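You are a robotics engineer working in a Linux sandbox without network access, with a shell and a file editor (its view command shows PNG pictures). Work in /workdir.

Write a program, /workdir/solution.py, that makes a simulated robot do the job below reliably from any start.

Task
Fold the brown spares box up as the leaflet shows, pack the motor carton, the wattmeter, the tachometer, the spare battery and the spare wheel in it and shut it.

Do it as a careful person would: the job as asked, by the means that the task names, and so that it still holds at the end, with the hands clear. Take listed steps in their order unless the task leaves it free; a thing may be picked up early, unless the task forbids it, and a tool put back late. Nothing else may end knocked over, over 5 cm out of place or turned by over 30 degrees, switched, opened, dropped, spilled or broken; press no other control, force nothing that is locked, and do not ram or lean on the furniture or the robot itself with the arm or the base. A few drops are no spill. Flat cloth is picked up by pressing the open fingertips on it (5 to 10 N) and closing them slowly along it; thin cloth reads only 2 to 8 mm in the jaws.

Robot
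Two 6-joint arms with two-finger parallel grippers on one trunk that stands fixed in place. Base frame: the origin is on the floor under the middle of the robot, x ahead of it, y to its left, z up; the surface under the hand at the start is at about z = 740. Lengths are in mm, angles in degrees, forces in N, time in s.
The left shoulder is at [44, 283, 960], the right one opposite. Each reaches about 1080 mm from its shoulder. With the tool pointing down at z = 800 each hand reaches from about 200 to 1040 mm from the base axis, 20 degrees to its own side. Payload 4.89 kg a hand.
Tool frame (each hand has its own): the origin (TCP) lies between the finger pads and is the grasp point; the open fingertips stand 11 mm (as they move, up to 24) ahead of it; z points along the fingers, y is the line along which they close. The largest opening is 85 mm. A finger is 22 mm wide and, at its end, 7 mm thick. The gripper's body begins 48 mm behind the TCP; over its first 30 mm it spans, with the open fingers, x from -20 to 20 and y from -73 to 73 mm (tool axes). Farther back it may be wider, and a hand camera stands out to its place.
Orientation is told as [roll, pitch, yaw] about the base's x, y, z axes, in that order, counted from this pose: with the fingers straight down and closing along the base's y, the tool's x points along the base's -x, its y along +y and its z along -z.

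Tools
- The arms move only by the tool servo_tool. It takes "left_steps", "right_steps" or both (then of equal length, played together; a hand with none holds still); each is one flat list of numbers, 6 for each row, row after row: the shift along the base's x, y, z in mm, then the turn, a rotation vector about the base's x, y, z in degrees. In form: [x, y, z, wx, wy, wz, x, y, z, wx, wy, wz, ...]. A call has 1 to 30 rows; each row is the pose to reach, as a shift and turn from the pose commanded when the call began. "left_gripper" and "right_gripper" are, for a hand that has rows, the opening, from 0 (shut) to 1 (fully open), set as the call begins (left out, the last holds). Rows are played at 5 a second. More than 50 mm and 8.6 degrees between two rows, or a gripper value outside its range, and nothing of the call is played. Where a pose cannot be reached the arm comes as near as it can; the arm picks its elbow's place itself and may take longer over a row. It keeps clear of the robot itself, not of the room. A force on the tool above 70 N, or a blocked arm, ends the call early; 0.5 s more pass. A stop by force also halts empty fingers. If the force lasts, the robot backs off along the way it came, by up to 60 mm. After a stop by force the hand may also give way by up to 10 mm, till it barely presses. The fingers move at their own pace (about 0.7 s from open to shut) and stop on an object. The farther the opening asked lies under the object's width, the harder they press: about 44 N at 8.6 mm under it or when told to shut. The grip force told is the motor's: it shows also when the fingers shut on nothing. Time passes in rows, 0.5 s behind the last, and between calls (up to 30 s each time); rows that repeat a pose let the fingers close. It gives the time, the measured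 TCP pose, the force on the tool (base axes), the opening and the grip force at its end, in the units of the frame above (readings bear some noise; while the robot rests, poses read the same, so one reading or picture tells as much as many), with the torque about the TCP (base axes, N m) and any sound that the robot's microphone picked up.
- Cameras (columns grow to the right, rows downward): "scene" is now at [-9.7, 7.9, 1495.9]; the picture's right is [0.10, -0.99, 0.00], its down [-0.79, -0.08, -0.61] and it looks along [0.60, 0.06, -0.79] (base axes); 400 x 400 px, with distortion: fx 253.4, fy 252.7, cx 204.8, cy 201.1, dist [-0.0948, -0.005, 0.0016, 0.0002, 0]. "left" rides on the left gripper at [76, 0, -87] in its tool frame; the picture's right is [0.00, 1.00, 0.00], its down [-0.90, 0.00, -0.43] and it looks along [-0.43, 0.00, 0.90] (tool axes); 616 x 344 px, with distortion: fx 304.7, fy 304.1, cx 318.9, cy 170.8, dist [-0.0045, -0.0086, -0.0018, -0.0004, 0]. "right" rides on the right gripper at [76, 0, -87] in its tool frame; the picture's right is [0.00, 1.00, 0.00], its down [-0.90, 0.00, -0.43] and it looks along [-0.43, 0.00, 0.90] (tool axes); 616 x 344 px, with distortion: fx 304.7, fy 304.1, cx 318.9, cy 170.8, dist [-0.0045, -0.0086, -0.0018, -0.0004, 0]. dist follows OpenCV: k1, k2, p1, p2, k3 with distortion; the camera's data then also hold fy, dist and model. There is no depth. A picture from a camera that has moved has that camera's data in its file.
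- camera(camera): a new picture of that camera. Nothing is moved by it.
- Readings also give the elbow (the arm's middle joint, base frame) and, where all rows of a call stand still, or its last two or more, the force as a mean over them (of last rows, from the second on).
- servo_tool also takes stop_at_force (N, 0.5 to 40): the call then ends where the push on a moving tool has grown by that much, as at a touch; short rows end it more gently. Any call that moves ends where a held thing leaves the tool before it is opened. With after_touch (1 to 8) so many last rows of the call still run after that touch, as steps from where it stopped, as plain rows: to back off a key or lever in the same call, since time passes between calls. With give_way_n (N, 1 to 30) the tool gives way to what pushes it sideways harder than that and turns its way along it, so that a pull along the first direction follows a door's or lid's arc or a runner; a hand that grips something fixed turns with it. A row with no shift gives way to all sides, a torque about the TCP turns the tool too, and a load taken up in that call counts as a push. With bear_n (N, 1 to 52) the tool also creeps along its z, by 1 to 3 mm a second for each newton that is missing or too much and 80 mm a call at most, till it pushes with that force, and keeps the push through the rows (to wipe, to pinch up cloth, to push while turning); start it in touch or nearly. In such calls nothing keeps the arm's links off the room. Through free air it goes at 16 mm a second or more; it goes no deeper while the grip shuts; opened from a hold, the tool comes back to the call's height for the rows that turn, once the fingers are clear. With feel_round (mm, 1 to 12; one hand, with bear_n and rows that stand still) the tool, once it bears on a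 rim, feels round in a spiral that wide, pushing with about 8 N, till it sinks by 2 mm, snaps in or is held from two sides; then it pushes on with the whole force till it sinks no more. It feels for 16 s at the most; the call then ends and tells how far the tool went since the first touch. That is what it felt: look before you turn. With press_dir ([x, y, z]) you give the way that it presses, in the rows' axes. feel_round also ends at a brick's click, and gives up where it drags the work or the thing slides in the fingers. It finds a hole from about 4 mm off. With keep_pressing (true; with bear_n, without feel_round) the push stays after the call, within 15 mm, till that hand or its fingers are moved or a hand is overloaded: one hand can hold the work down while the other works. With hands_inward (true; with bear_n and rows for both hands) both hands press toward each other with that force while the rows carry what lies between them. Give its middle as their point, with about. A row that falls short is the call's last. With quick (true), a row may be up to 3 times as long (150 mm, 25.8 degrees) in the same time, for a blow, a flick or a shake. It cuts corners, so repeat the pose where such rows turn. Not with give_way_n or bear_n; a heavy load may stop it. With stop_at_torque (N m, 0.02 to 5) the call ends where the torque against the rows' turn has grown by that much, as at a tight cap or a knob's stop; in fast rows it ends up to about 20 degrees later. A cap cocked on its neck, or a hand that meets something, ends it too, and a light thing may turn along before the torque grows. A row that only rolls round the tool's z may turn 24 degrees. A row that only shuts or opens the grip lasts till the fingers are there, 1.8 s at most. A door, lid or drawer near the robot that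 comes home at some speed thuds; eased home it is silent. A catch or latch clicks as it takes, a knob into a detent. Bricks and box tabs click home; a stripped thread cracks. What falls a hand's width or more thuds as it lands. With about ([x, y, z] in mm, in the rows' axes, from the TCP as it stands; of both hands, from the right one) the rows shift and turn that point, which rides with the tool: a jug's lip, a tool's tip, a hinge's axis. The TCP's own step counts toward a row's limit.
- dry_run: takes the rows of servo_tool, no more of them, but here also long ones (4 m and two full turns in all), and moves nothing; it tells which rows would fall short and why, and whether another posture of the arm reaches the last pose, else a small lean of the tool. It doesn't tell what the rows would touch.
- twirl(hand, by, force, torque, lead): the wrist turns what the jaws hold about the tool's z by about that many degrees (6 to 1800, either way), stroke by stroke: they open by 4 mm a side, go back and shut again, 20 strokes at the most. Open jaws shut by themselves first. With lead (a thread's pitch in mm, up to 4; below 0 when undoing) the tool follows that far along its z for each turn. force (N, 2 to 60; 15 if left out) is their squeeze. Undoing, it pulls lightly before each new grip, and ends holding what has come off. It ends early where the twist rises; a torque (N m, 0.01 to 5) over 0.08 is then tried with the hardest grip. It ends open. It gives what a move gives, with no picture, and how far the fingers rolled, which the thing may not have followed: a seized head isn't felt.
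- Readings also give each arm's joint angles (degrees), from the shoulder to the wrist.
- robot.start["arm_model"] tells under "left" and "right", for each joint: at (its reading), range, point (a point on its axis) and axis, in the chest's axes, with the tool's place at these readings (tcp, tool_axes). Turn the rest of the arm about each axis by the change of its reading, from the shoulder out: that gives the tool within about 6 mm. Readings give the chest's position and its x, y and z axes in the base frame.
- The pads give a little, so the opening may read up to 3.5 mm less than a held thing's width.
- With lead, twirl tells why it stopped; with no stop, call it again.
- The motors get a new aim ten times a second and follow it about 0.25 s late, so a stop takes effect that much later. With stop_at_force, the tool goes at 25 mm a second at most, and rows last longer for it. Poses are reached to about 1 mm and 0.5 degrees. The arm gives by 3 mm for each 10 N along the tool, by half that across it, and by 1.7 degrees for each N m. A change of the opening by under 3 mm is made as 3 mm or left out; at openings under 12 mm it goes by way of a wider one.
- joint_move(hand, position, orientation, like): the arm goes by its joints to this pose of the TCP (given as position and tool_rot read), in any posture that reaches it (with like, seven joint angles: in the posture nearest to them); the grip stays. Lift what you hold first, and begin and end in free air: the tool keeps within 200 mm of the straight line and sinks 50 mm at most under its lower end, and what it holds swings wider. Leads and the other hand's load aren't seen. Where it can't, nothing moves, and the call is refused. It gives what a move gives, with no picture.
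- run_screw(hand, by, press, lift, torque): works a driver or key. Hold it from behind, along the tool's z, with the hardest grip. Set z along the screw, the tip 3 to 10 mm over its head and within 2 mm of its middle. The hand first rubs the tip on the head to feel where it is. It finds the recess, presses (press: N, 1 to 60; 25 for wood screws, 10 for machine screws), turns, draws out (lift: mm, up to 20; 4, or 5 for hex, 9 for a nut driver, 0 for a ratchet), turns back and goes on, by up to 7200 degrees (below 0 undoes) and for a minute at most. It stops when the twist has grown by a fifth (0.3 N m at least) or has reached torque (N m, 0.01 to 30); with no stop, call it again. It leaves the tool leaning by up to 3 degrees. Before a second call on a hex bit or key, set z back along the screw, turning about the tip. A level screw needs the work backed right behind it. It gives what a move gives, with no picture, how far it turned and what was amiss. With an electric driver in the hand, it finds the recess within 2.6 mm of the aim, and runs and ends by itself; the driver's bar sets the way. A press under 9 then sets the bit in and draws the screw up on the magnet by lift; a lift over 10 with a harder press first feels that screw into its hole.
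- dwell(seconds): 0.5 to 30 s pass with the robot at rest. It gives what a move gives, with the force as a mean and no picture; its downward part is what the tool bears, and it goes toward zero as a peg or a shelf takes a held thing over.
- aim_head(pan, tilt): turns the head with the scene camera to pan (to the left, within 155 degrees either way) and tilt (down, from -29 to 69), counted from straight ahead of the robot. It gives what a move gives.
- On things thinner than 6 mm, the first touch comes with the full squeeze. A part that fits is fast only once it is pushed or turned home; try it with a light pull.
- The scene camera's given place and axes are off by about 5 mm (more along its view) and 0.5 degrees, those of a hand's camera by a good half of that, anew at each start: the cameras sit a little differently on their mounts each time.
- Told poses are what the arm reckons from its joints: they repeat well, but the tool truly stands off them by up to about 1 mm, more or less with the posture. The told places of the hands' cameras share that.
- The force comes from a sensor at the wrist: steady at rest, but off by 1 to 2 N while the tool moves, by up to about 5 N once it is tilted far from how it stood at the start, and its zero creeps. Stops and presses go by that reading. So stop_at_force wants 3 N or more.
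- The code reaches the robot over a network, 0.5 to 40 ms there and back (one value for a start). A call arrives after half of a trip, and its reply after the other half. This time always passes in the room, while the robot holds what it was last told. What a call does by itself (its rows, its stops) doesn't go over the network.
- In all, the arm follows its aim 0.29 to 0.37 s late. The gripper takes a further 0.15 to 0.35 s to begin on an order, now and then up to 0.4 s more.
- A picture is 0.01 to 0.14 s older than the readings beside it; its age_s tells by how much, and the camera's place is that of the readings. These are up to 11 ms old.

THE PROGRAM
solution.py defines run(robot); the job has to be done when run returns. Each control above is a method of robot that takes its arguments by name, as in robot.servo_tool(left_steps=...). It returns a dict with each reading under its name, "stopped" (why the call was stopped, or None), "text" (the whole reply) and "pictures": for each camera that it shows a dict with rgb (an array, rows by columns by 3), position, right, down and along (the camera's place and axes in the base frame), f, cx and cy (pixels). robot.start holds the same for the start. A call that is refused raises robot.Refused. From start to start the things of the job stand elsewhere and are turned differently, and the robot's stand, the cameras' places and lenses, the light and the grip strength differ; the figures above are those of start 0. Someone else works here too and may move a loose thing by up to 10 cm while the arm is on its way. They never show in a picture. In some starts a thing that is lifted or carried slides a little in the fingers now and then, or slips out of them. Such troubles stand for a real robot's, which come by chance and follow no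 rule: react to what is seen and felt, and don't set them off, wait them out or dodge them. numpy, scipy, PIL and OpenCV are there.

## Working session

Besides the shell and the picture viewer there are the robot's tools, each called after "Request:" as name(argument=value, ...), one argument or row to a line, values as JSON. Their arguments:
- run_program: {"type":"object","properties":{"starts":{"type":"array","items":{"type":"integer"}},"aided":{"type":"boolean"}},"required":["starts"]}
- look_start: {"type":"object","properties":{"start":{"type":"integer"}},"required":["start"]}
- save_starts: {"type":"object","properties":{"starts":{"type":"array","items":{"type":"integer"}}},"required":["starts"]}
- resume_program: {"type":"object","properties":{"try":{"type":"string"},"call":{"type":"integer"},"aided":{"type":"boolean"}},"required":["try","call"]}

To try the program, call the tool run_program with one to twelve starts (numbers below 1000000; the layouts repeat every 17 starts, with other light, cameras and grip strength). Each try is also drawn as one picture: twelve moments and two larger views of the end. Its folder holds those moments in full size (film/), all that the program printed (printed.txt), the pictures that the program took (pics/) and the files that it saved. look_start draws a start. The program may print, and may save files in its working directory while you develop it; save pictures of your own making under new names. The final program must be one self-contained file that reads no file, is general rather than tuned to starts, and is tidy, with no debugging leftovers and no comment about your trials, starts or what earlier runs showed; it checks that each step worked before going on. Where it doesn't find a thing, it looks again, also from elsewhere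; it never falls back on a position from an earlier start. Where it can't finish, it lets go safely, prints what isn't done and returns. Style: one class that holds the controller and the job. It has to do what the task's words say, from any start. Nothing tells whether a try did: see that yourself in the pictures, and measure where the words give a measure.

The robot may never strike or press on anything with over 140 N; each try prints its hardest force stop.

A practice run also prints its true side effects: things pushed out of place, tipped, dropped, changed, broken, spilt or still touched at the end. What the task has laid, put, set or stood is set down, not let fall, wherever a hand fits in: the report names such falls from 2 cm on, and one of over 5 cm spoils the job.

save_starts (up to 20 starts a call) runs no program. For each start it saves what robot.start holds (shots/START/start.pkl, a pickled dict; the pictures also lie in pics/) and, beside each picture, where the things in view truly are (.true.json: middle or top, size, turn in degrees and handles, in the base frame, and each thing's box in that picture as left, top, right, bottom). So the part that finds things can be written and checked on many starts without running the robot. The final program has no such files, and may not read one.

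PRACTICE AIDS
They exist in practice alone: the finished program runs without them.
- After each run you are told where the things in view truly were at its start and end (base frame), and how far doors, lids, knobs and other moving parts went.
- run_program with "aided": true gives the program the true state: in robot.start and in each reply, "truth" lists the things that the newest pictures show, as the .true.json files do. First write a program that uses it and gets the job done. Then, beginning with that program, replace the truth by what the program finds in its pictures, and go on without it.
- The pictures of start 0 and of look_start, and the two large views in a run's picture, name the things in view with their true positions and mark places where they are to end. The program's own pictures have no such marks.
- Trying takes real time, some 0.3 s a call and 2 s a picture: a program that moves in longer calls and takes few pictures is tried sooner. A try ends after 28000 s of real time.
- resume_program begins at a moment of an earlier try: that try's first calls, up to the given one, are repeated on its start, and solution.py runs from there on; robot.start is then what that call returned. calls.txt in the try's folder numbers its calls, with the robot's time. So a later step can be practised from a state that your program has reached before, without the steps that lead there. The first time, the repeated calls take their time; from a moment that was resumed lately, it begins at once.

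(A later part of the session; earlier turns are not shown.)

Request:
run_program(
  starts=[1],
  aided=true,
)

```text
start 1: the program ran to its end; ended at 134 s after 58 calls; force stops 0; side effects: order box is still touched; order box inner is still touched; picture: runs/014_start1/film.png
truly, at the start (base frame, mm): brown spares box middle [640.0, -114.0, 756.0], turned 179.0 degrees; motor carton middle [733.0, 239.0, 766.0], turned -91.0 degrees; brown spares box inside top [640.0, -115.0, 758.0], turned 179.0 degrees; wattmeter middle [643.0, 240.0, 765.0], turned -91.0 degrees; tachometer middle [553.0, 240.0, 765.0], turned -91.0 degrees; spare battery middle [736.0, 128.0, 766.0], turned -178.0 degrees; spare wheel middle [562.0, 142.0, 763.0], turned -91.0 degrees; brown spares box right side middle [522.0, -113.0, 756.0], turned to 0.0 degrees (shut 90.0, open 0.0); brown spares box right back ear middle [521.0, -235.0, 756.0], turned to 0.0 degrees (shut 90.0, open 0.0); packing board middle [635.0, -155.0, 747.0], turned -91.0 degrees; brown spares box back wall middle [639.0, -237.0, 756.0], turned to -0.0 degrees (shut 90.0, open 0.0); brown spares box right front ear middle [523.0, 10.0, 756.0], turned to -0.0 degrees (shut 90.0, open 0.0); brown spares box front wall middle [641.0, 10.0, 756.0], turned to -0.0 degrees (shut 90.0, open 0.0); brown spares box right lid wing middle [530.0, -358.0, 756.0], turned to 0.0 degrees (shut 90.0, open 0.0); brown spares box wall top middle [641.0, 39.0, 756.0], turned to -0.0 degrees (shut 90.0, open 0.0); brown spares box left side middle [758.0, -115.0, 756.0], turned to 0.0 degrees (shut 90.0, open 0.0)
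truly, at the end (base frame, mm): brown spares box middle [573.0, -150.0, 756.0], turned 179.0 degrees; motor carton middle [734.0, 239.0, 766.0], turned -91.0 degrees; brown spares box inside top [573.0, -152.0, 758.0], turned 179.0 degrees; wattmeter middle [644.0, 239.0, 765.0], turned -91.0 degrees; tachometer middle [554.0, 240.0, 765.0], turned -91.0 degrees; spare battery middle [737.0, 128.0, 766.0], turned -178.0 degrees; spare wheel middle [563.0, 142.0, 763.0], turned -91.0 degrees; brown spares box inner wall middle [575.0, 9.0, 814.0], turned to 8.7 degrees (shut 90.0, open 0.0); packing board middle [635.0, -156.0, 747.0], turned -91.0 degrees; brown spares box wall top middle [575.0, -8.0, 790.0], turned to 9.8 degrees (shut 90.0, open 0.0); brown spares box back wall middle [572.0, -274.0, 756.0], turned to 0.1 degrees (shut 90.0, open 0.0); brown spares box right back ear middle [501.0, -247.0, 790.0], turned to 81.2 degrees (shut 90.0, open 0.0); brown spares box left side middle [672.0, -151.0, 782.0], turned to 73.2 degrees (shut 90.0, open 0.0); brown spares box right side middle [474.0, -149.0, 782.0], turned to 73.7 degrees (shut 90.0, open 0.0); brown spares box front wall middle [574.0, -32.0, 772.0], turned to 36.1 degrees (shut 90.0, open 0.0); brown spares box right front ear middle [501.0, -45.0, 790.0], turned to 68.3 degrees (shut 90.0, open 0.0)
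truly, parts that move: brown spares box right side turns from 90 (shut) to 0 (open) degrees: 0 at the start, 0 to 136.3 on the way, 73.7 at the end; brown spares box right back ear turns from 90 (shut) to 0 (open) degrees: 0 at the start, -3.5 to 144.4 on the way, 81.2 at the end; brown spares box back wall turns from 90 (shut) to 0 (open) degrees: -0 at the start, -0 to 0.1 on the way, 0.1 at the end; brown spares box right front ear turns from 90 (shut) to 0 (open) degrees: -0 at the start, -3.5 to 125.5 on the way, 68.3 at the end; brown spares box front wall turns from 90 (shut) to 0 (open) degrees: -0 at the start, -0 to 36.1 on the way, 36.1 at the end; brown spares box right lid wing turns from 90 (shut) to 0 (open) degrees: 0 at the start, 0 to 0 on the way, 0 at the end; brown spares box wall top turns from 90 (shut) to 0 (open) degrees: -0 at the start, -0 to 9.8 on the way, 9.8 at the end; brown spares box left side turns from 90 (shut) to 0 (open) degrees: 0 at the start, 0 to 136.1 on the way, 73.2 at the end
-0.1 -1.0] o3
drag n=14 t=35.7 L tip[-0.2 119.8 120.1] F[-0.2 -0.6 -0.7] o0 R tip[-159.7 -60.2 21.9] F[0.7 0.4 -0.5] o3
  look  n=17 ([572.0, -149.0, 757.0], 180.0, 0) BW=-0 FW=0 IW=0 LFE=0 RBE=-1 RFE=-1 RS=76 WT=0
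pin n=19 t=44.2 L tip[-30.1 65.2 3.9] F[-7.6 3.0 28.9] o0 R tip[165.5 -24.1 6.3] F[0.2 1.1 0.1] o60
   # ['stopped in row 9 (right hand): the force on the tool changed']
down n=20 t=46.5 L tip[-29.9 65.1 3.9] F[-7.2 2.9 29.0] o0 R tip[163.8 -23.6 -4.7] F[-0.8 0.2 -0.7] o60
bear n=21 t=49.3 L tip[-29.9 65.0 3.9] F[-7.5 2.7 29.2] o0 R tip[156.6 -24.3 -3.9] F[10.9 0.5 -0.4] o60
   edge off -2.5 z 0.3
22 n=22 t=54.2 L tip[-30.2 64.7 3.9] F[-8.2 2.3 29.4] o0 R tip[152.8 -27.0 11.8] F[12.0 -2.8 -1.1] o60
top n=23 t=56.1 L tip[-30.2 64.7 3.9] F[-7.8 2.3 29.0] o0 R tip[139.9 -26.9 31.0] F[8.2 -3.7 1.7] o61
over n=24 t=62.3 L tip[-30.1 64.7 3.9] F[-7.9 1.7 28.8] o0 R tip[73.2 -24.9 24.0] F[6.6 -0.3 1.5] o60
  look  n=26 ([571.0, -150.0, 756.0], 179.0, 0) FW=0 IW=0 LBE=-1 LFE=-1 LS=76 RFE=-1 RS=76 WT=0
ear n=31 t=77.1 L tip[-54.1 79.9 22.8] F[0.6 0.3 -0.8] o0 R tip[1.1 -65.6 2.6] F[-3.7 0.1 19.1] o0
  look  n=33 ([572.0, -150.0, 756.0], 179.0, 0) BW=0 FW=0 IW=0 LBE=-1 LS=76 RBE=-1 RFE=68 WT=0
ear n=35 t=86.9 L tip[55.2 80.2 22.7] F[-0.6 0.4 -0.4] o0 R tip[1.6 -65.3 2.5] F[-2.1 -2.3 18.5] o0
  look  n=37 ([572.0, -150.0, 756.0], 179.0, 0) BW=0 FW=0 IW=-0 LBE=-1 LFE=69 LS=74 RBE=-1 WT=0
ear n=42 t=102.3 L tip[0.9 29.5 3.9] F[-4.2 1.7 19.0] o0 R tip[61.8 -67.5 22.3] F[-1.6 0.1 -0.1] o0
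  look  n=44 ([572.0, -150.0, 756.0], 179.0, 0) BW=0 FW=0 LBE=82 LFE=69 LS=73 RFE=68 RS=74 WT=0
ear n=46 t=113.1 L tip[1.0 29.3 3.9] F[-4.7 2.1 20.8] o0 R tip[-61.7 -67.6 22.8] F[-0.0 0.3 0.2] o0
  look  n=48 ([572.0, -150.0, 756.0], 179.0, 0) BW=0 FW=0 LFE=69 LS=73 RBE=81 RFE=68 RS=74 WT=-0
  look  n=53 ([572.0, -150.0, 756.0], 179.0, 0) BW=0 FW=0 IW=-0 LBE=82 LS=73 RBE=81 RS=74 WT=-0
   # ['stopped in row 8 (left hand): the force on the tool changed ']
down n=54 t=124.0 L tip[-11.7 227.4 -1.6] F[0.5 0.3 -0.5] o50 R tip[0.5 -20.3 2.4] F[-5.7 -0.1 23.6] o0
bear n=55 t=126.9 L tip[-11.3 221.2 -1.9] F[-1.9 8.2 0.2] o50 R tip[0.7 -20.3 2.4] F[-5.2 -0.6 23.3] o0
   edge off -0.9 z 0.4
22 n=56 t=131.7 L tip[-9.9 211.0 36.4] F[-1.4 2.2 -2.0] o50 R tip[0.9 -20.4 2.4] F[-3.3 -0.2 25.5] o0
top n=57 t=133.6 L tip[-10.2 186.3 73.8] F[0.7 2.7 -0.7] o50 R tip[1.0 -20.4 2.4] F[-3.4 -0.0 25.4] o0
  look  n=59 ([573.0, -150.0, 756.0], 179.0, 0) BW=0 FW=36 IW=9 LBE=82 LS=73 RBE=81 RS=74 WT=10
```

```bash
cd /workdir && ls dev runs && cat dev/base.py dev/job.py dev/e3.py
```

```text
dev:
base.py
e1.py
e2.py
e3.py
job.py
mont.py
util.py

runs:
002_start16
003_start1
004_start1
005_start1
006_start1
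007_start1
008_start1
009_start1
010_start1
011_start1
012_start1
013_start1
014_start1
import time
import numpy as np
import cv2
from scipy.spatial.transform import Rotation as Rot

DOWN = np.diag([-1.0, 1.0, -1.0])
HANDS = ("left", "right")

def rot(axis, deg):
    a = np.asarray(axis, float)
    return Rot.from_rotvec(a / np.linalg.norm(a) * deg, degrees=True).as_matrix()
def rx(d): return rot([1,0,0], d)
def ry(d): return rot([0,1,0], d)
def rz(d): return rot([0,0,1], d)
def rotvec(R): return Rot.from_matrix(R).as_rotvec(degrees=True)
def V(*a): return np.array(a, float)

class Dev:
    """poses are (tip point, R) in the box frame; tip = TCP + 24 along z"""
    def __init__(s, robot):
        s.robot = robot; s.r = robot.start; s.t0=time.time()
        s.cmd = {h: s.meas_w(h) for h in HANDS}
        s.O = V(0,0,0); s.B = np.eye(3); s.T = {}
        s.note(robot.start)
    def note(s, r):
        for t in r.get('truth', []) or []:
            s.T[t['name'].replace('brown spares box ', '').replace('brown spares box','box')] = t
    def setframe(s, x, y, yaw):
        s.O = V(x, y, 755); s.B = rz(yaw)
    def frame_truth(s):
        b = s.T['box']; s.setframe(b['centre'][0], b['centre'][1], b['yaw'] + 180)
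    def meas_w(s, h):
        return (np.array(s.r[h + '_position'], float), Rot.from_euler('xyz', s.r[h + '_tool_rot'], degrees=True).as_matrix() @ DOWN)
    def tobox(s, pose):
        p, R = pose; return (s.B.T @ (p + 24 * R[:, 2] - s.O), s.B.T @ R)
    def toworld(s, pose):
        p, R = pose; R = s.B @ R; return (s.O + s.B @ np.asarray(p, float) - 24 * R[:, 2], R)
    def tip(s, h): return s.tobox(s.meas_w(h))[0]
    def aim(s, h): return s.tobox(s.cmd[h])
    def force(s, h): return s.B.T @ np.array(s.r[h + '_contact_force'])
    def sync(s, h): s.cmd[h] = s.meas_w(h)
    def move(s, left=None, right=None, step=40, turn=7, lg=None, rg=None, hold=0, **kw):
        paths = {h: [s.aim(h)] + [(np.asarray(p, float), R) for p, R in w] for h, w in (('left', left), ('right', right)) if w is not None}
        n = max(len(w) for w in paths.values())
        for w in paths.values(): w += [w[-1]] * (n - len(w))
        out = {h: [] for h in paths}
        for i in range(1, n):
            k = 1
            for w in paths.values():
                a, b = w[i - 1], w[i]
                k = max(k, np.linalg.norm(b[0] - a[0]) / step, np.linalg.norm(rotvec(b[1] @ a[1].T)) / turn)
            k = int(np.ceil(k - 1e-6))
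            for h, w in paths.items():
                a, b = w[i - 1], w[i]; rv = rotvec(b[1] @ a[1].T)
                for j in range(1, k + 1):
                    out[h].append(s.toworld((a[0] + (b[0] - a[0]) * j / k, Rot.from_rotvec(rv * j / k, degrees=True).as_matrix() @ a[1])))
        for h in out: out[h] += [out[h][-1]] * hold
        n = len(next(iter(out.values())))
        if 'press_dir' in kw: kw['press_dir'] = [float(x) for x in s.B @ np.array(kw['press_dir'], float)]
        for i in range(0, n, 30):
            args = dict(kw)
            for h in out:
                p0, R0 = s.cmd[h]
                args[h + '_steps'] = [round(float(x), 3) for p, R in out[h][i:i + 30] for x in (*(p - p0), *rotvec(R @ R0.T))]
                g = lg if h == 'left' else rg
                if g is not None: args[h + '_gripper'] = float(g)
            s.r = s.robot.servo_tool(**args); s.note(s.r)
            for h in out: s.cmd[h] = out[h][i:i + 30][-1]
            if s.r['stopped'] or 'bear_n' in kw:
                for h in out: s.cmd[h] = (s.meas_w(h)[0], s.cmd[h][1])
            extra = [l for l in s.r['text'].split('\n') if not any(l.startswith(x) for x in ('time_s', 'left_', 'right_', 'chest', 'head', 'left joints', 'right joints','truth'))]
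            extra = [l[:60] if l.startswith('stopped') else l for l in extra]
            if extra: print('   #', extra)
            if s.r['stopped']: break
        return s.r['stopped']
    def show(s, tag=''):
        f = lambda a: '[' + ' '.join('%.1f' % x for x in a) + ']'
        print('%s n=%s t=%.1f' % (tag, s.robot._n, s.r['time_s']), *['%s tip%s F%s o%.0f' % (h[0].upper(), f(s.tip(h)), f(s.force(h)), s.r[h + '_opening']) for h in HANDS])
    def look(s, *cams, tag=''):
        s.T = {}
        for c in cams or ('scene',):
            r = s.robot.camera(camera=c); s.note(r)
        short = lambda n: ''.join(w[0] for w in n.split()).upper()
        b = s.T.get('box')
        print('  look', tag, 'n=%s' % s.robot._n, (b['centre'], b['yaw'], b['tilt']) if b else None, ' '.join('%s=%.0f' % (short(n), t['now']) for n, t in sorted(s.T.items()) if 'now' in t))
        return r
    def press(s, h, n=15):
        s.move(**{h: [s.aim(h)]}, hold=4, bear_n=n, keep_pressing=True, press_dir=[0, 0, -1])

def reach(w): return -57.2 + np.sqrt(57.5**2 - (w / 2 - 5.7)**2)
def at(point, R, local):
    return (np.asarray(point, float) - R @ np.asarray(local, float), R)
U, W_, Z = V(1,0,0), V(0,1,0), V(0,0,1)
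def cs(d): return np.cos(np.radians(d))
def sn(d): return np.sin(np.radians(d))

class Job(Dev):
    def away(s, h, d=(0,0,25), g=None):
        p, R = s.aim(h)
        s.move(**{h: [(p + V(*d), R)], h[0] + 'g': g}, hold=1); s.sync(h)
    def transit(s, z=110, lg=None, rg=None, **goals):
        paths = {}
        for h, (p, R) in goals.items():
            p0, R0 = s.aim(h); zz = max(z, p0[2], p[2])
            paths[h] = [(V(p0[0], p0[1], max(z, p0[2])), R0), (V(p[0], p[1], max(z, p[2])), R), (V(*p), R)]
        return s.move(**paths, lg=lg, rg=rg, step=45, turn=8)
    def pin(s, h, n=28):
        s.move(**{h: [s.aim(h)]}, hold=5, bear_n=n, keep_pressing=True, press_dir=[0, 0, -1])
    def edge_start(s, H, e, L, cam, W=60):
        """pose over the start of a lift; cam=+1 camera outward"""
        t = np.cross(Z, e); x = cam * e
        R0 = np.column_stack([x, np.cross(-Z, x), -Z])
        D = W + 7; zt = reach(W)
        A = R0.T @ (-11 * e + t * D / 2 - Z * zt); Bf = R0.T @ (-11 * e - t * D / 2 - Z * zt)
        def Rr(yaw, roll): return rz(yaw) @ rot(e, roll) @ R0
        return t, R0, A, Bf, D, Rr, at(H + e * (L + 7) + t * D / 2 + 10 * Z, Rr(4, -1.5), A)
    def lift(s, h, H, e, L, cam, W=60, push=11, top=45, rise=8.5):
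        t, R0, A, Bf, D, Rr, start = s.edge_start(H, e, L, cam, W)
        R = Rr(4, -1.5)
        s.move(**{h: [at(H + e * (L + 5) + t * D / 2 - 6 * Z, R, A)]}, stop_at_force=3, step=2); s.show('down')
        s.move(**{h: [s.aim(h)]}, hold=10, bear_n=push, press_dir=-e); s.show('bear')
        p = s.aim(h)[0] + R @ A
        shift = (p - H) @ e - L
        print('   edge off', round(shift, 1), 'z', round(p[2], 1))
        def arc(a): return p - e * (L - L * cs(a)) + Z * L * sn(a)
        a1 = np.degrees(np.arcsin(rise / L)); roll = np.degrees(rise / D) - 1.5
        q = arc(a1) - 0.7 * e
        path = [at(arc(a1 * k) - 0.7 * k * e, Rr(4, (roll + 1.5) * k - 1.5), A) for k in np.linspace(0, 1, 7)[1:]]
        path += [at(q, Rr(y, roll), A) for y in (3, 2, 1, 0, -0.5)]
        b = path[-1][0] + path[-1][1] @ Bf
        path += [at(b, Rr(y, roll), Bf) for y in (-2, -4, -6)]
        R = Rr(-6, roll)
        path += [at(b + arc(a) - arc(a1), R, Bf) for a in np.linspace(a1, 22, 7)[1:]]
        s.move(**{h: path}, hold=1); s.show('22')
        s.move(**{h: [at(b + arc(a) - arc(a1), R, Bf) for a in np.linspace(22, top, 7)[1:]]}); s.show('top')
        return R0, (A + Bf) / 2
    def pusher(s, H, e, L, r, a):
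        if a <= 90: return H + e * (L * cs(a) + 1.5) + Z * min(L * sn(a) - 8, r)
        return H + e * (r * cs(a) + 1.5 * sn(a)) + Z * (r * sn(a) + 1.5 - 1.5 * cs(a))
    def overfold(s, h, H, e, L, R0, C, amax, a0=55, wait=3):
        r = 0.72 * L
        s.move(**{h: [at(s.pusher(H, e, L, r, a), R0, C) for a in np.linspace(a0, amax, 12)]}, hold=int(wait * 5)); s.show('over')
        s.move(**{h: [at(s.pusher(H, e, L, r, a), R0, C) for a in np.linspace(amax, 50, 6)[1:]]}); s.sync(h)
    def ear(s, h, su, sv, amax, R=DOWN, wait=2, z=22):
        H = V(su * 96, sv * 94.5, z); n = -su * U; d = sv * W_
        def pt(b, r=41):
            m = -n * cs(b) + d * sn(b)
            return H + r * (d * cs(b) + n * sn(b)) + m * (11 * abs(m @ R[:, 0]) + 9 * abs(m @ R[:, 1]) + 1.5)
        s.transit(z=85, **{h: (pt(0) - n * 24, R), h[0] + 'g': 0})
        s.move(**{h: [(pt(b), R) for b in np.linspace(0, amax, 14)]}, step=12, hold=int(wait * 5)); s.show('ear')
        s.move(**{h: [(pt(b), R) for b in np.linspace(amax, 50, 6)[1:]]}, step=20)
def run(robot):
    s = Job(robot); s.setframe(640,-114,-0.6)
    RL = rx(-25)@DOWN
    H=V(-91.5,-25,0)
    s.transit(left=(V(35,65,12),RL), right=s.edge_start(H,-U,54,1)[-1], lg=0, rg=60/85)
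    s.pin('left'); s.show('pin')
    R0,C=s.lift('right',H,-U,54,1)
    s.overfold('right',H,-U,54,R0,C,138); s.look('right')
    s.away('left',(0,15,60))
    R=rz(90)@DOWN
    s.transit(z=85,left=(V(0,120,120),RL),right=(V(-95,-25,22),R),rg=.6)
    s.move(right=[(V(-90,-25,22),R)],rg=0,hold=4); s.show('grip')
    s.move(right=[(V(-160,-60,22),R)],step=15); s.show('drag')
    s.away('right',(0,0,0),.5); s.away('right',(0,0,70)); s.look('right')
    b=s.T['box']; s.setframe(b['centre'][0],b['centre'][1],-0.6)
    H=V(91.5,-25,0)
    s.transit(left=(V(-30,65,12),RL), right=s.edge_start(H,U,54,-1)[-1], lg=0, rg=60/85)
    s.pin('left'); s.show('pin')
    R0,C=s.lift('right',H,U,54,-1)
    s.overfold('right',H,U,54,R0,C,138); s.look('right')
    s.away('left',(0,15,60))
    RR = rx(20)@DOWN
    s.transit(left=(V(-60,140,100),DOWN), right=(V(0,-65,12),RR), rg=0)
    s.pin('right',20)
    s.ear('left',-1,1,130); s.look('left')
    s.ear('left',1,1,130); s.look('left')
    s.away('right',(0,-15,60))
    s.transit(right=(V(60,-140,100),DOWN), left=(V(0,30,12),rx(-20)@DOWN))
    s.pin('left',20)
    s.ear('right',1,-1,150,wait=3); s.look('right')
    s.ear('right',-1,-1,150,wait=3); s.look('right')
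    s.away('left',(0,15,70))
    H=V(-10,96.5,0)
    s.transit(left=s.edge_start(H,W_,112.5,1,50)[-1], right=(V(0,-20,12),RR), lg=50/85)
    s.pin('right',25); s.look('left','right')
    R0,C=s.lift('left',H,W_,112.5,1,50,push=8); s.look('left','right')
```

```bash
cd /workdir && tail -15 runs/014_start1/calls.txt | cut -c1-250 && ls runs/014_start1 runs/014_start1/pics | head -60 && cat dev/util.py dev/mont.py
```

```text
44 106.5 s servo_tool
45 113.1 s servo_tool
46 114.8 s servo_tool
47 114.8 s camera
48 116.0 s servo_tool
49 119.9 s servo_tool
50 121.8 s servo_tool
51 121.8 s camera
52 121.8 s camera
53 124.0 s servo_tool
54 126.9 s servo_tool
55 131.7 s servo_tool
56 133.6 s servo_tool
57 133.6 s camera
58 133.7 s camera
runs/014_start1:
calls.txt
film
film.png
pics
printed.txt
solution.py

runs/014_start1/pics:
000_left.json
000_left.png
000_right.json
000_right.png
000_scene.json
000_scene.png
013_right.json
013_right.png
022_right.json
022_right.png
035_right.json
035_right.png
044_left.json
044_left.png
049_left.json
049_left.png
058_right.json
058_right.png
063_right.json
063_right.png
068_left.json
068_left.png
069_right.json
069_right.png
076_left.json
076_left.png
077_right.json
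077_right.png
import cv2, json, numpy as np
def loadpic(path):
    d=json.load(open(path.replace('.png','.json')))
    d={k:(np.array(v,float) if isinstance(v,list) else v) for k,v in d.items()}
    d['rgb']=cv2.imread(path)[:,:,::-1].copy()
    return d
def project(pic,P):
    P=np.asarray(P,float)-pic['position']
    z=P@pic['along']; x=P@pic['right']/z; y=P@pic['down']/z
    k1,k2,p1,p2,k3=pic['dist']; r2=x*x+y*y
    s=1+k1*r2+k2*r2**2+k3*r2**3
    xd=x*s+2*p1*x*y+p2*(r2+2*x*x); yd=y*s+p1*(r2+2*y*y)+2*p2*x*y
    return np.stack([pic['cx']+pic['f']*xd,pic['cy']+pic['fy']*yd],-1)
def ortho(pic,origin,eu,ev,urange,vrange,res):
    u=np.arange(urange[0],urange[1],res); v=np.arange(vrange[0],vrange[1],res)
    U,V=np.meshgrid(u,v)
    P=np.array(origin)+U[...,None]*np.array(eu)+V[...,None]*np.array(ev)
    q=project(pic,P).astype(np.float32)
    return cv2.remap(pic['rgb'],q[...,0],q[...,1],cv2.INTER_CUBIC)
import sys,glob,cv2,numpy as np,os
# usage: mont.py run_dir cols scale item...   item: substring/glob of pic names, or index range a:b over all pics
d=sys.argv[1]; 
if not os.path.isdir(d): d=sorted(glob.glob(f'/workdir/runs/{int(d):03d}_*'))[0]
cols=int(sys.argv[2]); sc=float(sys.argv[3])
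allf=sorted(f for f in glob.glob(d+'/pics/*.png') if not os.path.basename(f).startswith('000'))
fs=[]
for a in sys.argv[4:] or [':']:
    if ':' in a:
        i,j=a.split(':'); fs+=allf[int(i) if i else None:int(j) if j else None]
    else: fs+=[f for f in allf if a in os.path.basename(f)]
ims=[]
for f in fs:
    im=cv2.imread(f)
    if im.shape[0]==400: im=cv2.resize(im[90:313],(616,344),interpolation=cv2.INTER_CUBIC)
    im=cv2.convertScaleAbs(im,alpha=1.3)
    im=cv2.resize(im,None,fx=sc,fy=sc,interpolation=cv2.INTER_CUBIC if sc>1 else cv2.INTER_AREA)
    cv2.putText(im,os.path.basename(f)[:-4],(4,14),0,0.5,(0,255,255),1); ims.append(im)
while len(ims)%cols: ims.append(np.zeros_like(ims[0]))
cv2.imwrite('/workdir/pics/m.png',np.vstack([np.hstack(ims[i:i+cols]) for i in range(0,len(ims),cols)]))
print([os.path.basename(f)[:-4] for f in allf])
```

View /workdir/runs/014_start1/film.png

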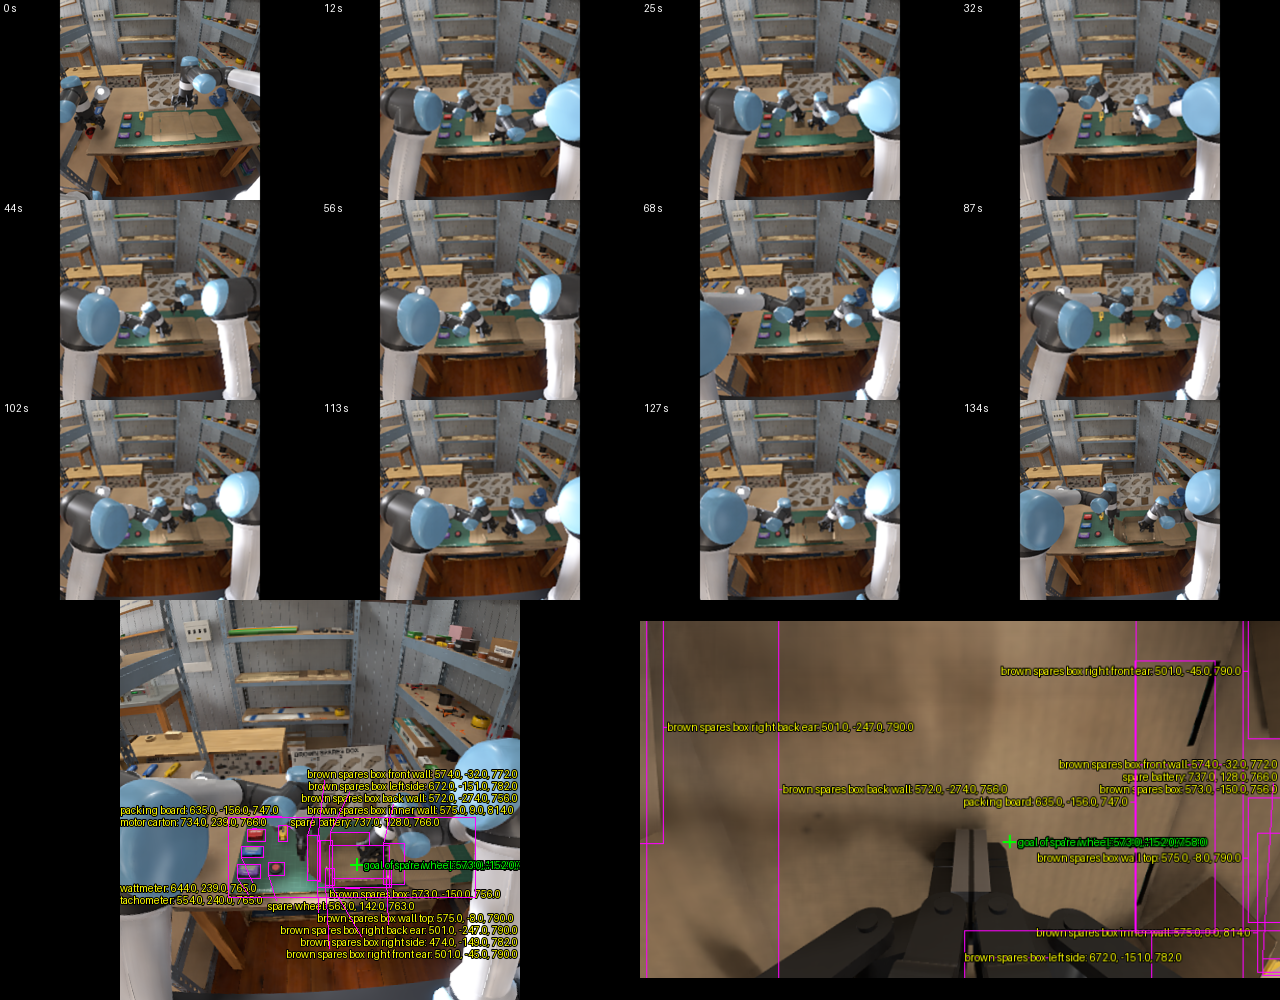

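```bash
cd /workdir && cat runs/014_start1/printed.txt | cut -c1-220; ls pics; python3 -c "
import json
d=json.load(open('shots/1/pics/000_scene.true.json'))
print(json.dumps(d)[:5000])"
```

```text
pin n=3 t=6.6 L tip[35.0 65.4 3.9] F[-8.4 1.7 28.6] o0 R tip[-166.2 -24.9 6.2] F[-0.5 -0.3 0.0] o60
   # ['stopped in row 9 (right hand): the force on the tool changed']
down n=4 t=8.8 L tip[35.1 65.3 3.9] F[-7.7 1.5 28.2] o0 R tip[-164.8 -24.9 -4.6] F[-0.2 0.3 0.3] o60
bear n=5 t=11.7 L tip[35.3 65.3 3.9] F[-6.4 1.0 27.7] o0 R tip[-157.4 -25.5 -4.8] F[-10.6 1.5 2.8] o60
   edge off -1.5 z -0.6
22 n=6 t=16.6 L tip[36.4 65.1 4.0] F[-4.3 0.4 27.2] o0 R tip[-154.6 -24.7 8.8] F[-11.2 -1.7 -2.2] o60
top n=7 t=18.4 L tip[36.6 65.1 4.0] F[-3.4 0.3 27.0] o0 R tip[-140.9 -23.8 29.4] F[-9.5 -0.3 2.8] o61
over n=8 t=24.7 L tip[36.9 65.0 4.0] F[-2.7 -0.0 26.8] o0 R tip[-72.9 -24.4 23.9] F[-5.7 1.3 2.8] o60
  look  n=10 ([642.0, -114.0, 756.0], 180.0, 0) FW=0 IW=-0 LFE=0 LS=0 RBE=-1 RFE=-1 RS=76 WT=-0
grip n=13 t=33.8 L tip[-0.2 119.9 120.1] F[-0.2 -0.9 -0.5] o0 R tip[-89.0 -25.3 21.7] F[0.4 -0.1 -1.0] o3
drag n=14 t=35.7 L tip[-0.2 119.8 120.1] F[-0.2 -0.6 -0.7] o0 R tip[-159.7 -60.2 21.9] F[0.7 0.4 -0.5] o3
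  look  n=17 ([572.0, -149.0, 757.0], 180.0, 0) BW=-0 FW=0 IW=0 LFE=0 RBE=-1 RFE=-1 RS=76 WT=0
pin n=19 t=44.2 L tip[-30.1 65.2 3.9] F[-7.6 3.0 28.9] o0 R tip[165.5 -24.1 6.3] F[0.2 1.1 0.1] o60
   # ['stopped in row 9 (right hand): the force on the tool changed']
down n=20 t=46.5 L tip[-29.9 65.1 3.9] F[-7.2 2.9 29.0] o0 R tip[163.8 -23.6 -4.7] F[-0.8 0.2 -0.7] o60
bear n=21 t=49.3 L tip[-29.9 65.0 3.9] F[-7.5 2.7 29.2] o0 R tip[156.6 -24.3 -3.9] F[10.9 0.5 -0.4] o60
   edge off -2.5 z 0.3
22 n=22 t=54.2 L tip[-30.2 64.7 3.9] F[-8.2 2.3 29.4] o0 R tip[152.8 -27.0 11.8] F[12.0 -2.8 -1.1] o60
top n=23 t=56.1 L tip[-30.2 64.7 3.9] F[-7.8 2.3 29.0] o0 R tip[139.9 -26.9 31.0] F[8.2 -3.7 1.7] o61
over n=24 t=62.3 L tip[-30.1 64.7 3.9] F[-7.9 1.7 28.8] o0 R tip[73.2 -24.9 24.0] F[6.6 -0.3 1.5] o60
  look  n=26 ([571.0, -150.0, 756.0], 179.0, 0) FW=0 IW=0 LBE=-1 LFE=-1 LS=76 RFE=-1 RS=76 WT=0
ear n=31 t=77.1 L tip[-54.1 79.9 22.8] F[0.6 0.3 -0.8] o0 R tip[1.1 -65.6 2.6] F[-3.7 0.1 19.1] o0
  look  n=33 ([572.0, -150.0, 756.0], 179.0, 0) BW=0 FW=0 IW=0 LBE=-1 LS=76 RBE=-1 RFE=68 WT=0
ear n=35 t=86.9 L tip[55.2 80.2 22.7] F[-0.6 0.4 -0.4] o0 R tip[1.6 -65.3 2.5] F[-2.1 -2.3 18.5] o0
  look  n=37 ([572.0, -150.0, 756.0], 179.0, 0) BW=0 FW=0 IW=-0 LBE=-1 LFE=69 LS=74 RBE=-1 WT=0
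ear n=42 t=102.3 L tip[0.9 29.5 3.9] F[-4.2 1.7 19.0] o0 R tip[61.8 -67.5 22.3] F[-1.6 0.1 -0.1] o0
  look  n=44 ([572.0, -150.0, 756.0], 179.0, 0) BW=0 FW=0 LBE=82 LFE=69 LS=73 RFE=68 RS=74 WT=0
ear n=46 t=113.1 L tip[1.0 29.3 3.9] F[-4.7 2.1 20.8] o0 R tip[-61.7 -67.6 22.8] F[-0.0 0.3 0.2] o0
  look  n=48 ([572.0, -150.0, 756.0], 179.0, 0) BW=0 FW=0 LFE=69 LS=73 RBE=81 RFE=68 RS=74 WT=-0
  look  n=53 ([572.0, -150.0, 756.0], 179.0, 0) BW=0 FW=0 IW=-0 LBE=82 LS=73 RBE=81 RS=74 WT=-0
   # ['stopped in row 8 (left hand): the force on the tool changed ']
down n=54 t=124.0 L tip[-11.7 227.4 -1.6] F[0.5 0.3 -0.5] o50 R tip[0.5 -20.3 2.4] F[-5.7 -0.1 23.6] o0
bear n=55 t=126.9 L tip[-11.3 221.2 -1.9] F[-1.9 8.2 0.2] o50 R tip[0.7 -20.3 2.4] F[-5.2 -0.6 23.3] o0
   edge off -0.9 z 0.4
22 n=56 t=131.7 L tip[-9.9 211.0 36.4] F[-1.4 2.2 -2.0] o50 R tip[0.9 -20.4 2.4] F[-3.3 -0.2 25.5] o0
top n=57 t=133.6 L tip[-10.2 186.3 73.8] F[0.7 2.7 -0.7] o50 R tip[1.0 -20.4 2.4] F[-3.4 -0.0 25.4] o0
  look  n=59 ([573.0, -150.0, 756.0], 179.0, 0) BW=0 FW=36 IW=9 LBE=82 LS=73 RBE=81 RS=74 WT=10
all_scene_a.png
all_scene_b.png
l1.png
m.png
o.png
s0.png
{"time_s": 0.0, "things": [{"name": "brown spares box", "centre": [640.0, -114.0, 756.0], "size": [183.0, 193.0, 3.0], "yaw": 179.0, "tilt": 0, "foot_top_z": [755.0, 758.0], "box": [198, 231, 254, 271]}, {"name": "motor carton", "centre": [733.0, 239.0, 766.0], "size": [60.0, 45.0, 23.0], "yaw": -91.0, "tilt": 0, "foot_top_z": [755.0, 778.0], "box": [127, 229, 145, 241]}, {"name": "brown spares box inside", "top": [640.0, -115.0, 758.0], "size": [156.0, 156.0], "yaw": 179.0}, {"name": "wattmeter", "centre": [643.0, 240.0, 765.0], "size": [78.0, 42.0, 21.0], "yaw": -91.0, "tilt": 0, "foot_top_z": [755.0, 776.0], "box": [121, 246, 143, 257]}, {"name":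 "tachometer", "centre": [553.0, 240.0, 765.0], "size": [78.0, 42.0, 21.0], "yaw": -91.0, "tilt": 0, "foot_top_z": [755.0, 776.0], "box": [115, 264, 140, 278]}, {"name": "spare battery", "centre": [736.0, 128.0, 766.0], "size": [88.0, 34.0, 22.0], "yaw": -178.0, "tilt": 0, "foot_top_z": [755.0, 777.0], "box": [158, 224, 167, 241]}, {"name": "spare wheel", "centre": [562.0, 142.0, 763.0], "size": [52.0, 52.0, 17.0], "yaw": -91.0, "tilt": 0, "foot_top_z": [755.0, 772.0], "box": [148, 262, 164, 275]}, {"name": "brown spares box right side", "centre": [522.0, -113.0, 756.0], "moves": "turns", "axis": [0.01, 1.0, 0.0], "pivot": [548.0, -113.0, 756.0], "now": 0.0, "shut_open": [90.0, 0.0], "box": [201, 269, 256, 284]}, {"name": "brown spares box right back ear", "centre": [521.0, -235.0, 756.0], "handles": [[525.0, -258.0, 756.0]], "moves": "turns", "axis": [-1.0, 0.01, 0.0], "pivot": [520.0, -206.0, 756.0], "now": 0.0, "shut_open": [90.0, 0.0], "box": [252, 268, 272, 281]}, {"name": "packing board", "centre": [635.0, -155.0, 747.0], "size": [900.0, 340.0, 15.0], "yaw": -91.0, "tilt": 0, "foot_top_z": [740.0, 755.0], "box": [108, 217, 367, 297]}, {"name": "brown spares box back wall", "centre": [639.0, -237.0, 756.0], "moves": "turns", "axis": [-1.0, 0.01, 0.0], "pivot": [639.0, -210.0, 756.0], "now": -0.0, "shut_open": [90.0, 0.0], "box": [245, 231, 269, 269]}, {"name": "brown spares box right front ear", "centre": [523.0, 10.0, 756.0], "handles": [[527.0, 32.0, 756.0]], "moves": "turns", "axis": [1.0, -0.01, 0.0], "pivot": [522.0, -19.0, 756.0], "now": -0.0, "shut_open": [90.0, 0.0], "box": [185, 271, 202, 284]}, {"name": "brown spares box front wall", "centre": [641.0, 10.0, 756.0], "moves": "turns", "axis": [1.0, -0.01, 0.0], "pivot": [641.0, -17.0, 756.0], "now": -0.0, "shut_open":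 [90.0, 0.0], "box": [185, 234, 200, 272]}, {"name": "brown spares box right lid wing", "centre": [530.0, -358.0, 756.0], "handles": [[514.0, -370.0, 756.0]], "moves": "turns", "axis": [0.01, 1.0, 0.0], "pivot": [551.0, -354.0, 756.0], "now": 0.0, "shut_open": [90.0, 0.0], "box": [270, 264, 315, 277]}, {"name": "brown spares box wall top", "centre": [641.0, 39.0, 756.0], "moves": "turns", "axis": [1.0, -0.01, 0.0], "pivot": [641.0, 36.0, 756.0], "now": -0.0, "shut_open": [90.0, 0.0], "box": [183, 235, 186, 271]}, {"name": "brown spares box left side", "centre": [758.0, -115.0, 756.0], "moves": "turns", "axis": [-0.01, -1.0, 0.0], "pivot": [731.0, -115.0, 756.0], "now": 0.0, "shut_open": [90.0, 0.0], "box": [198, 224, 244, 234]}]}
```

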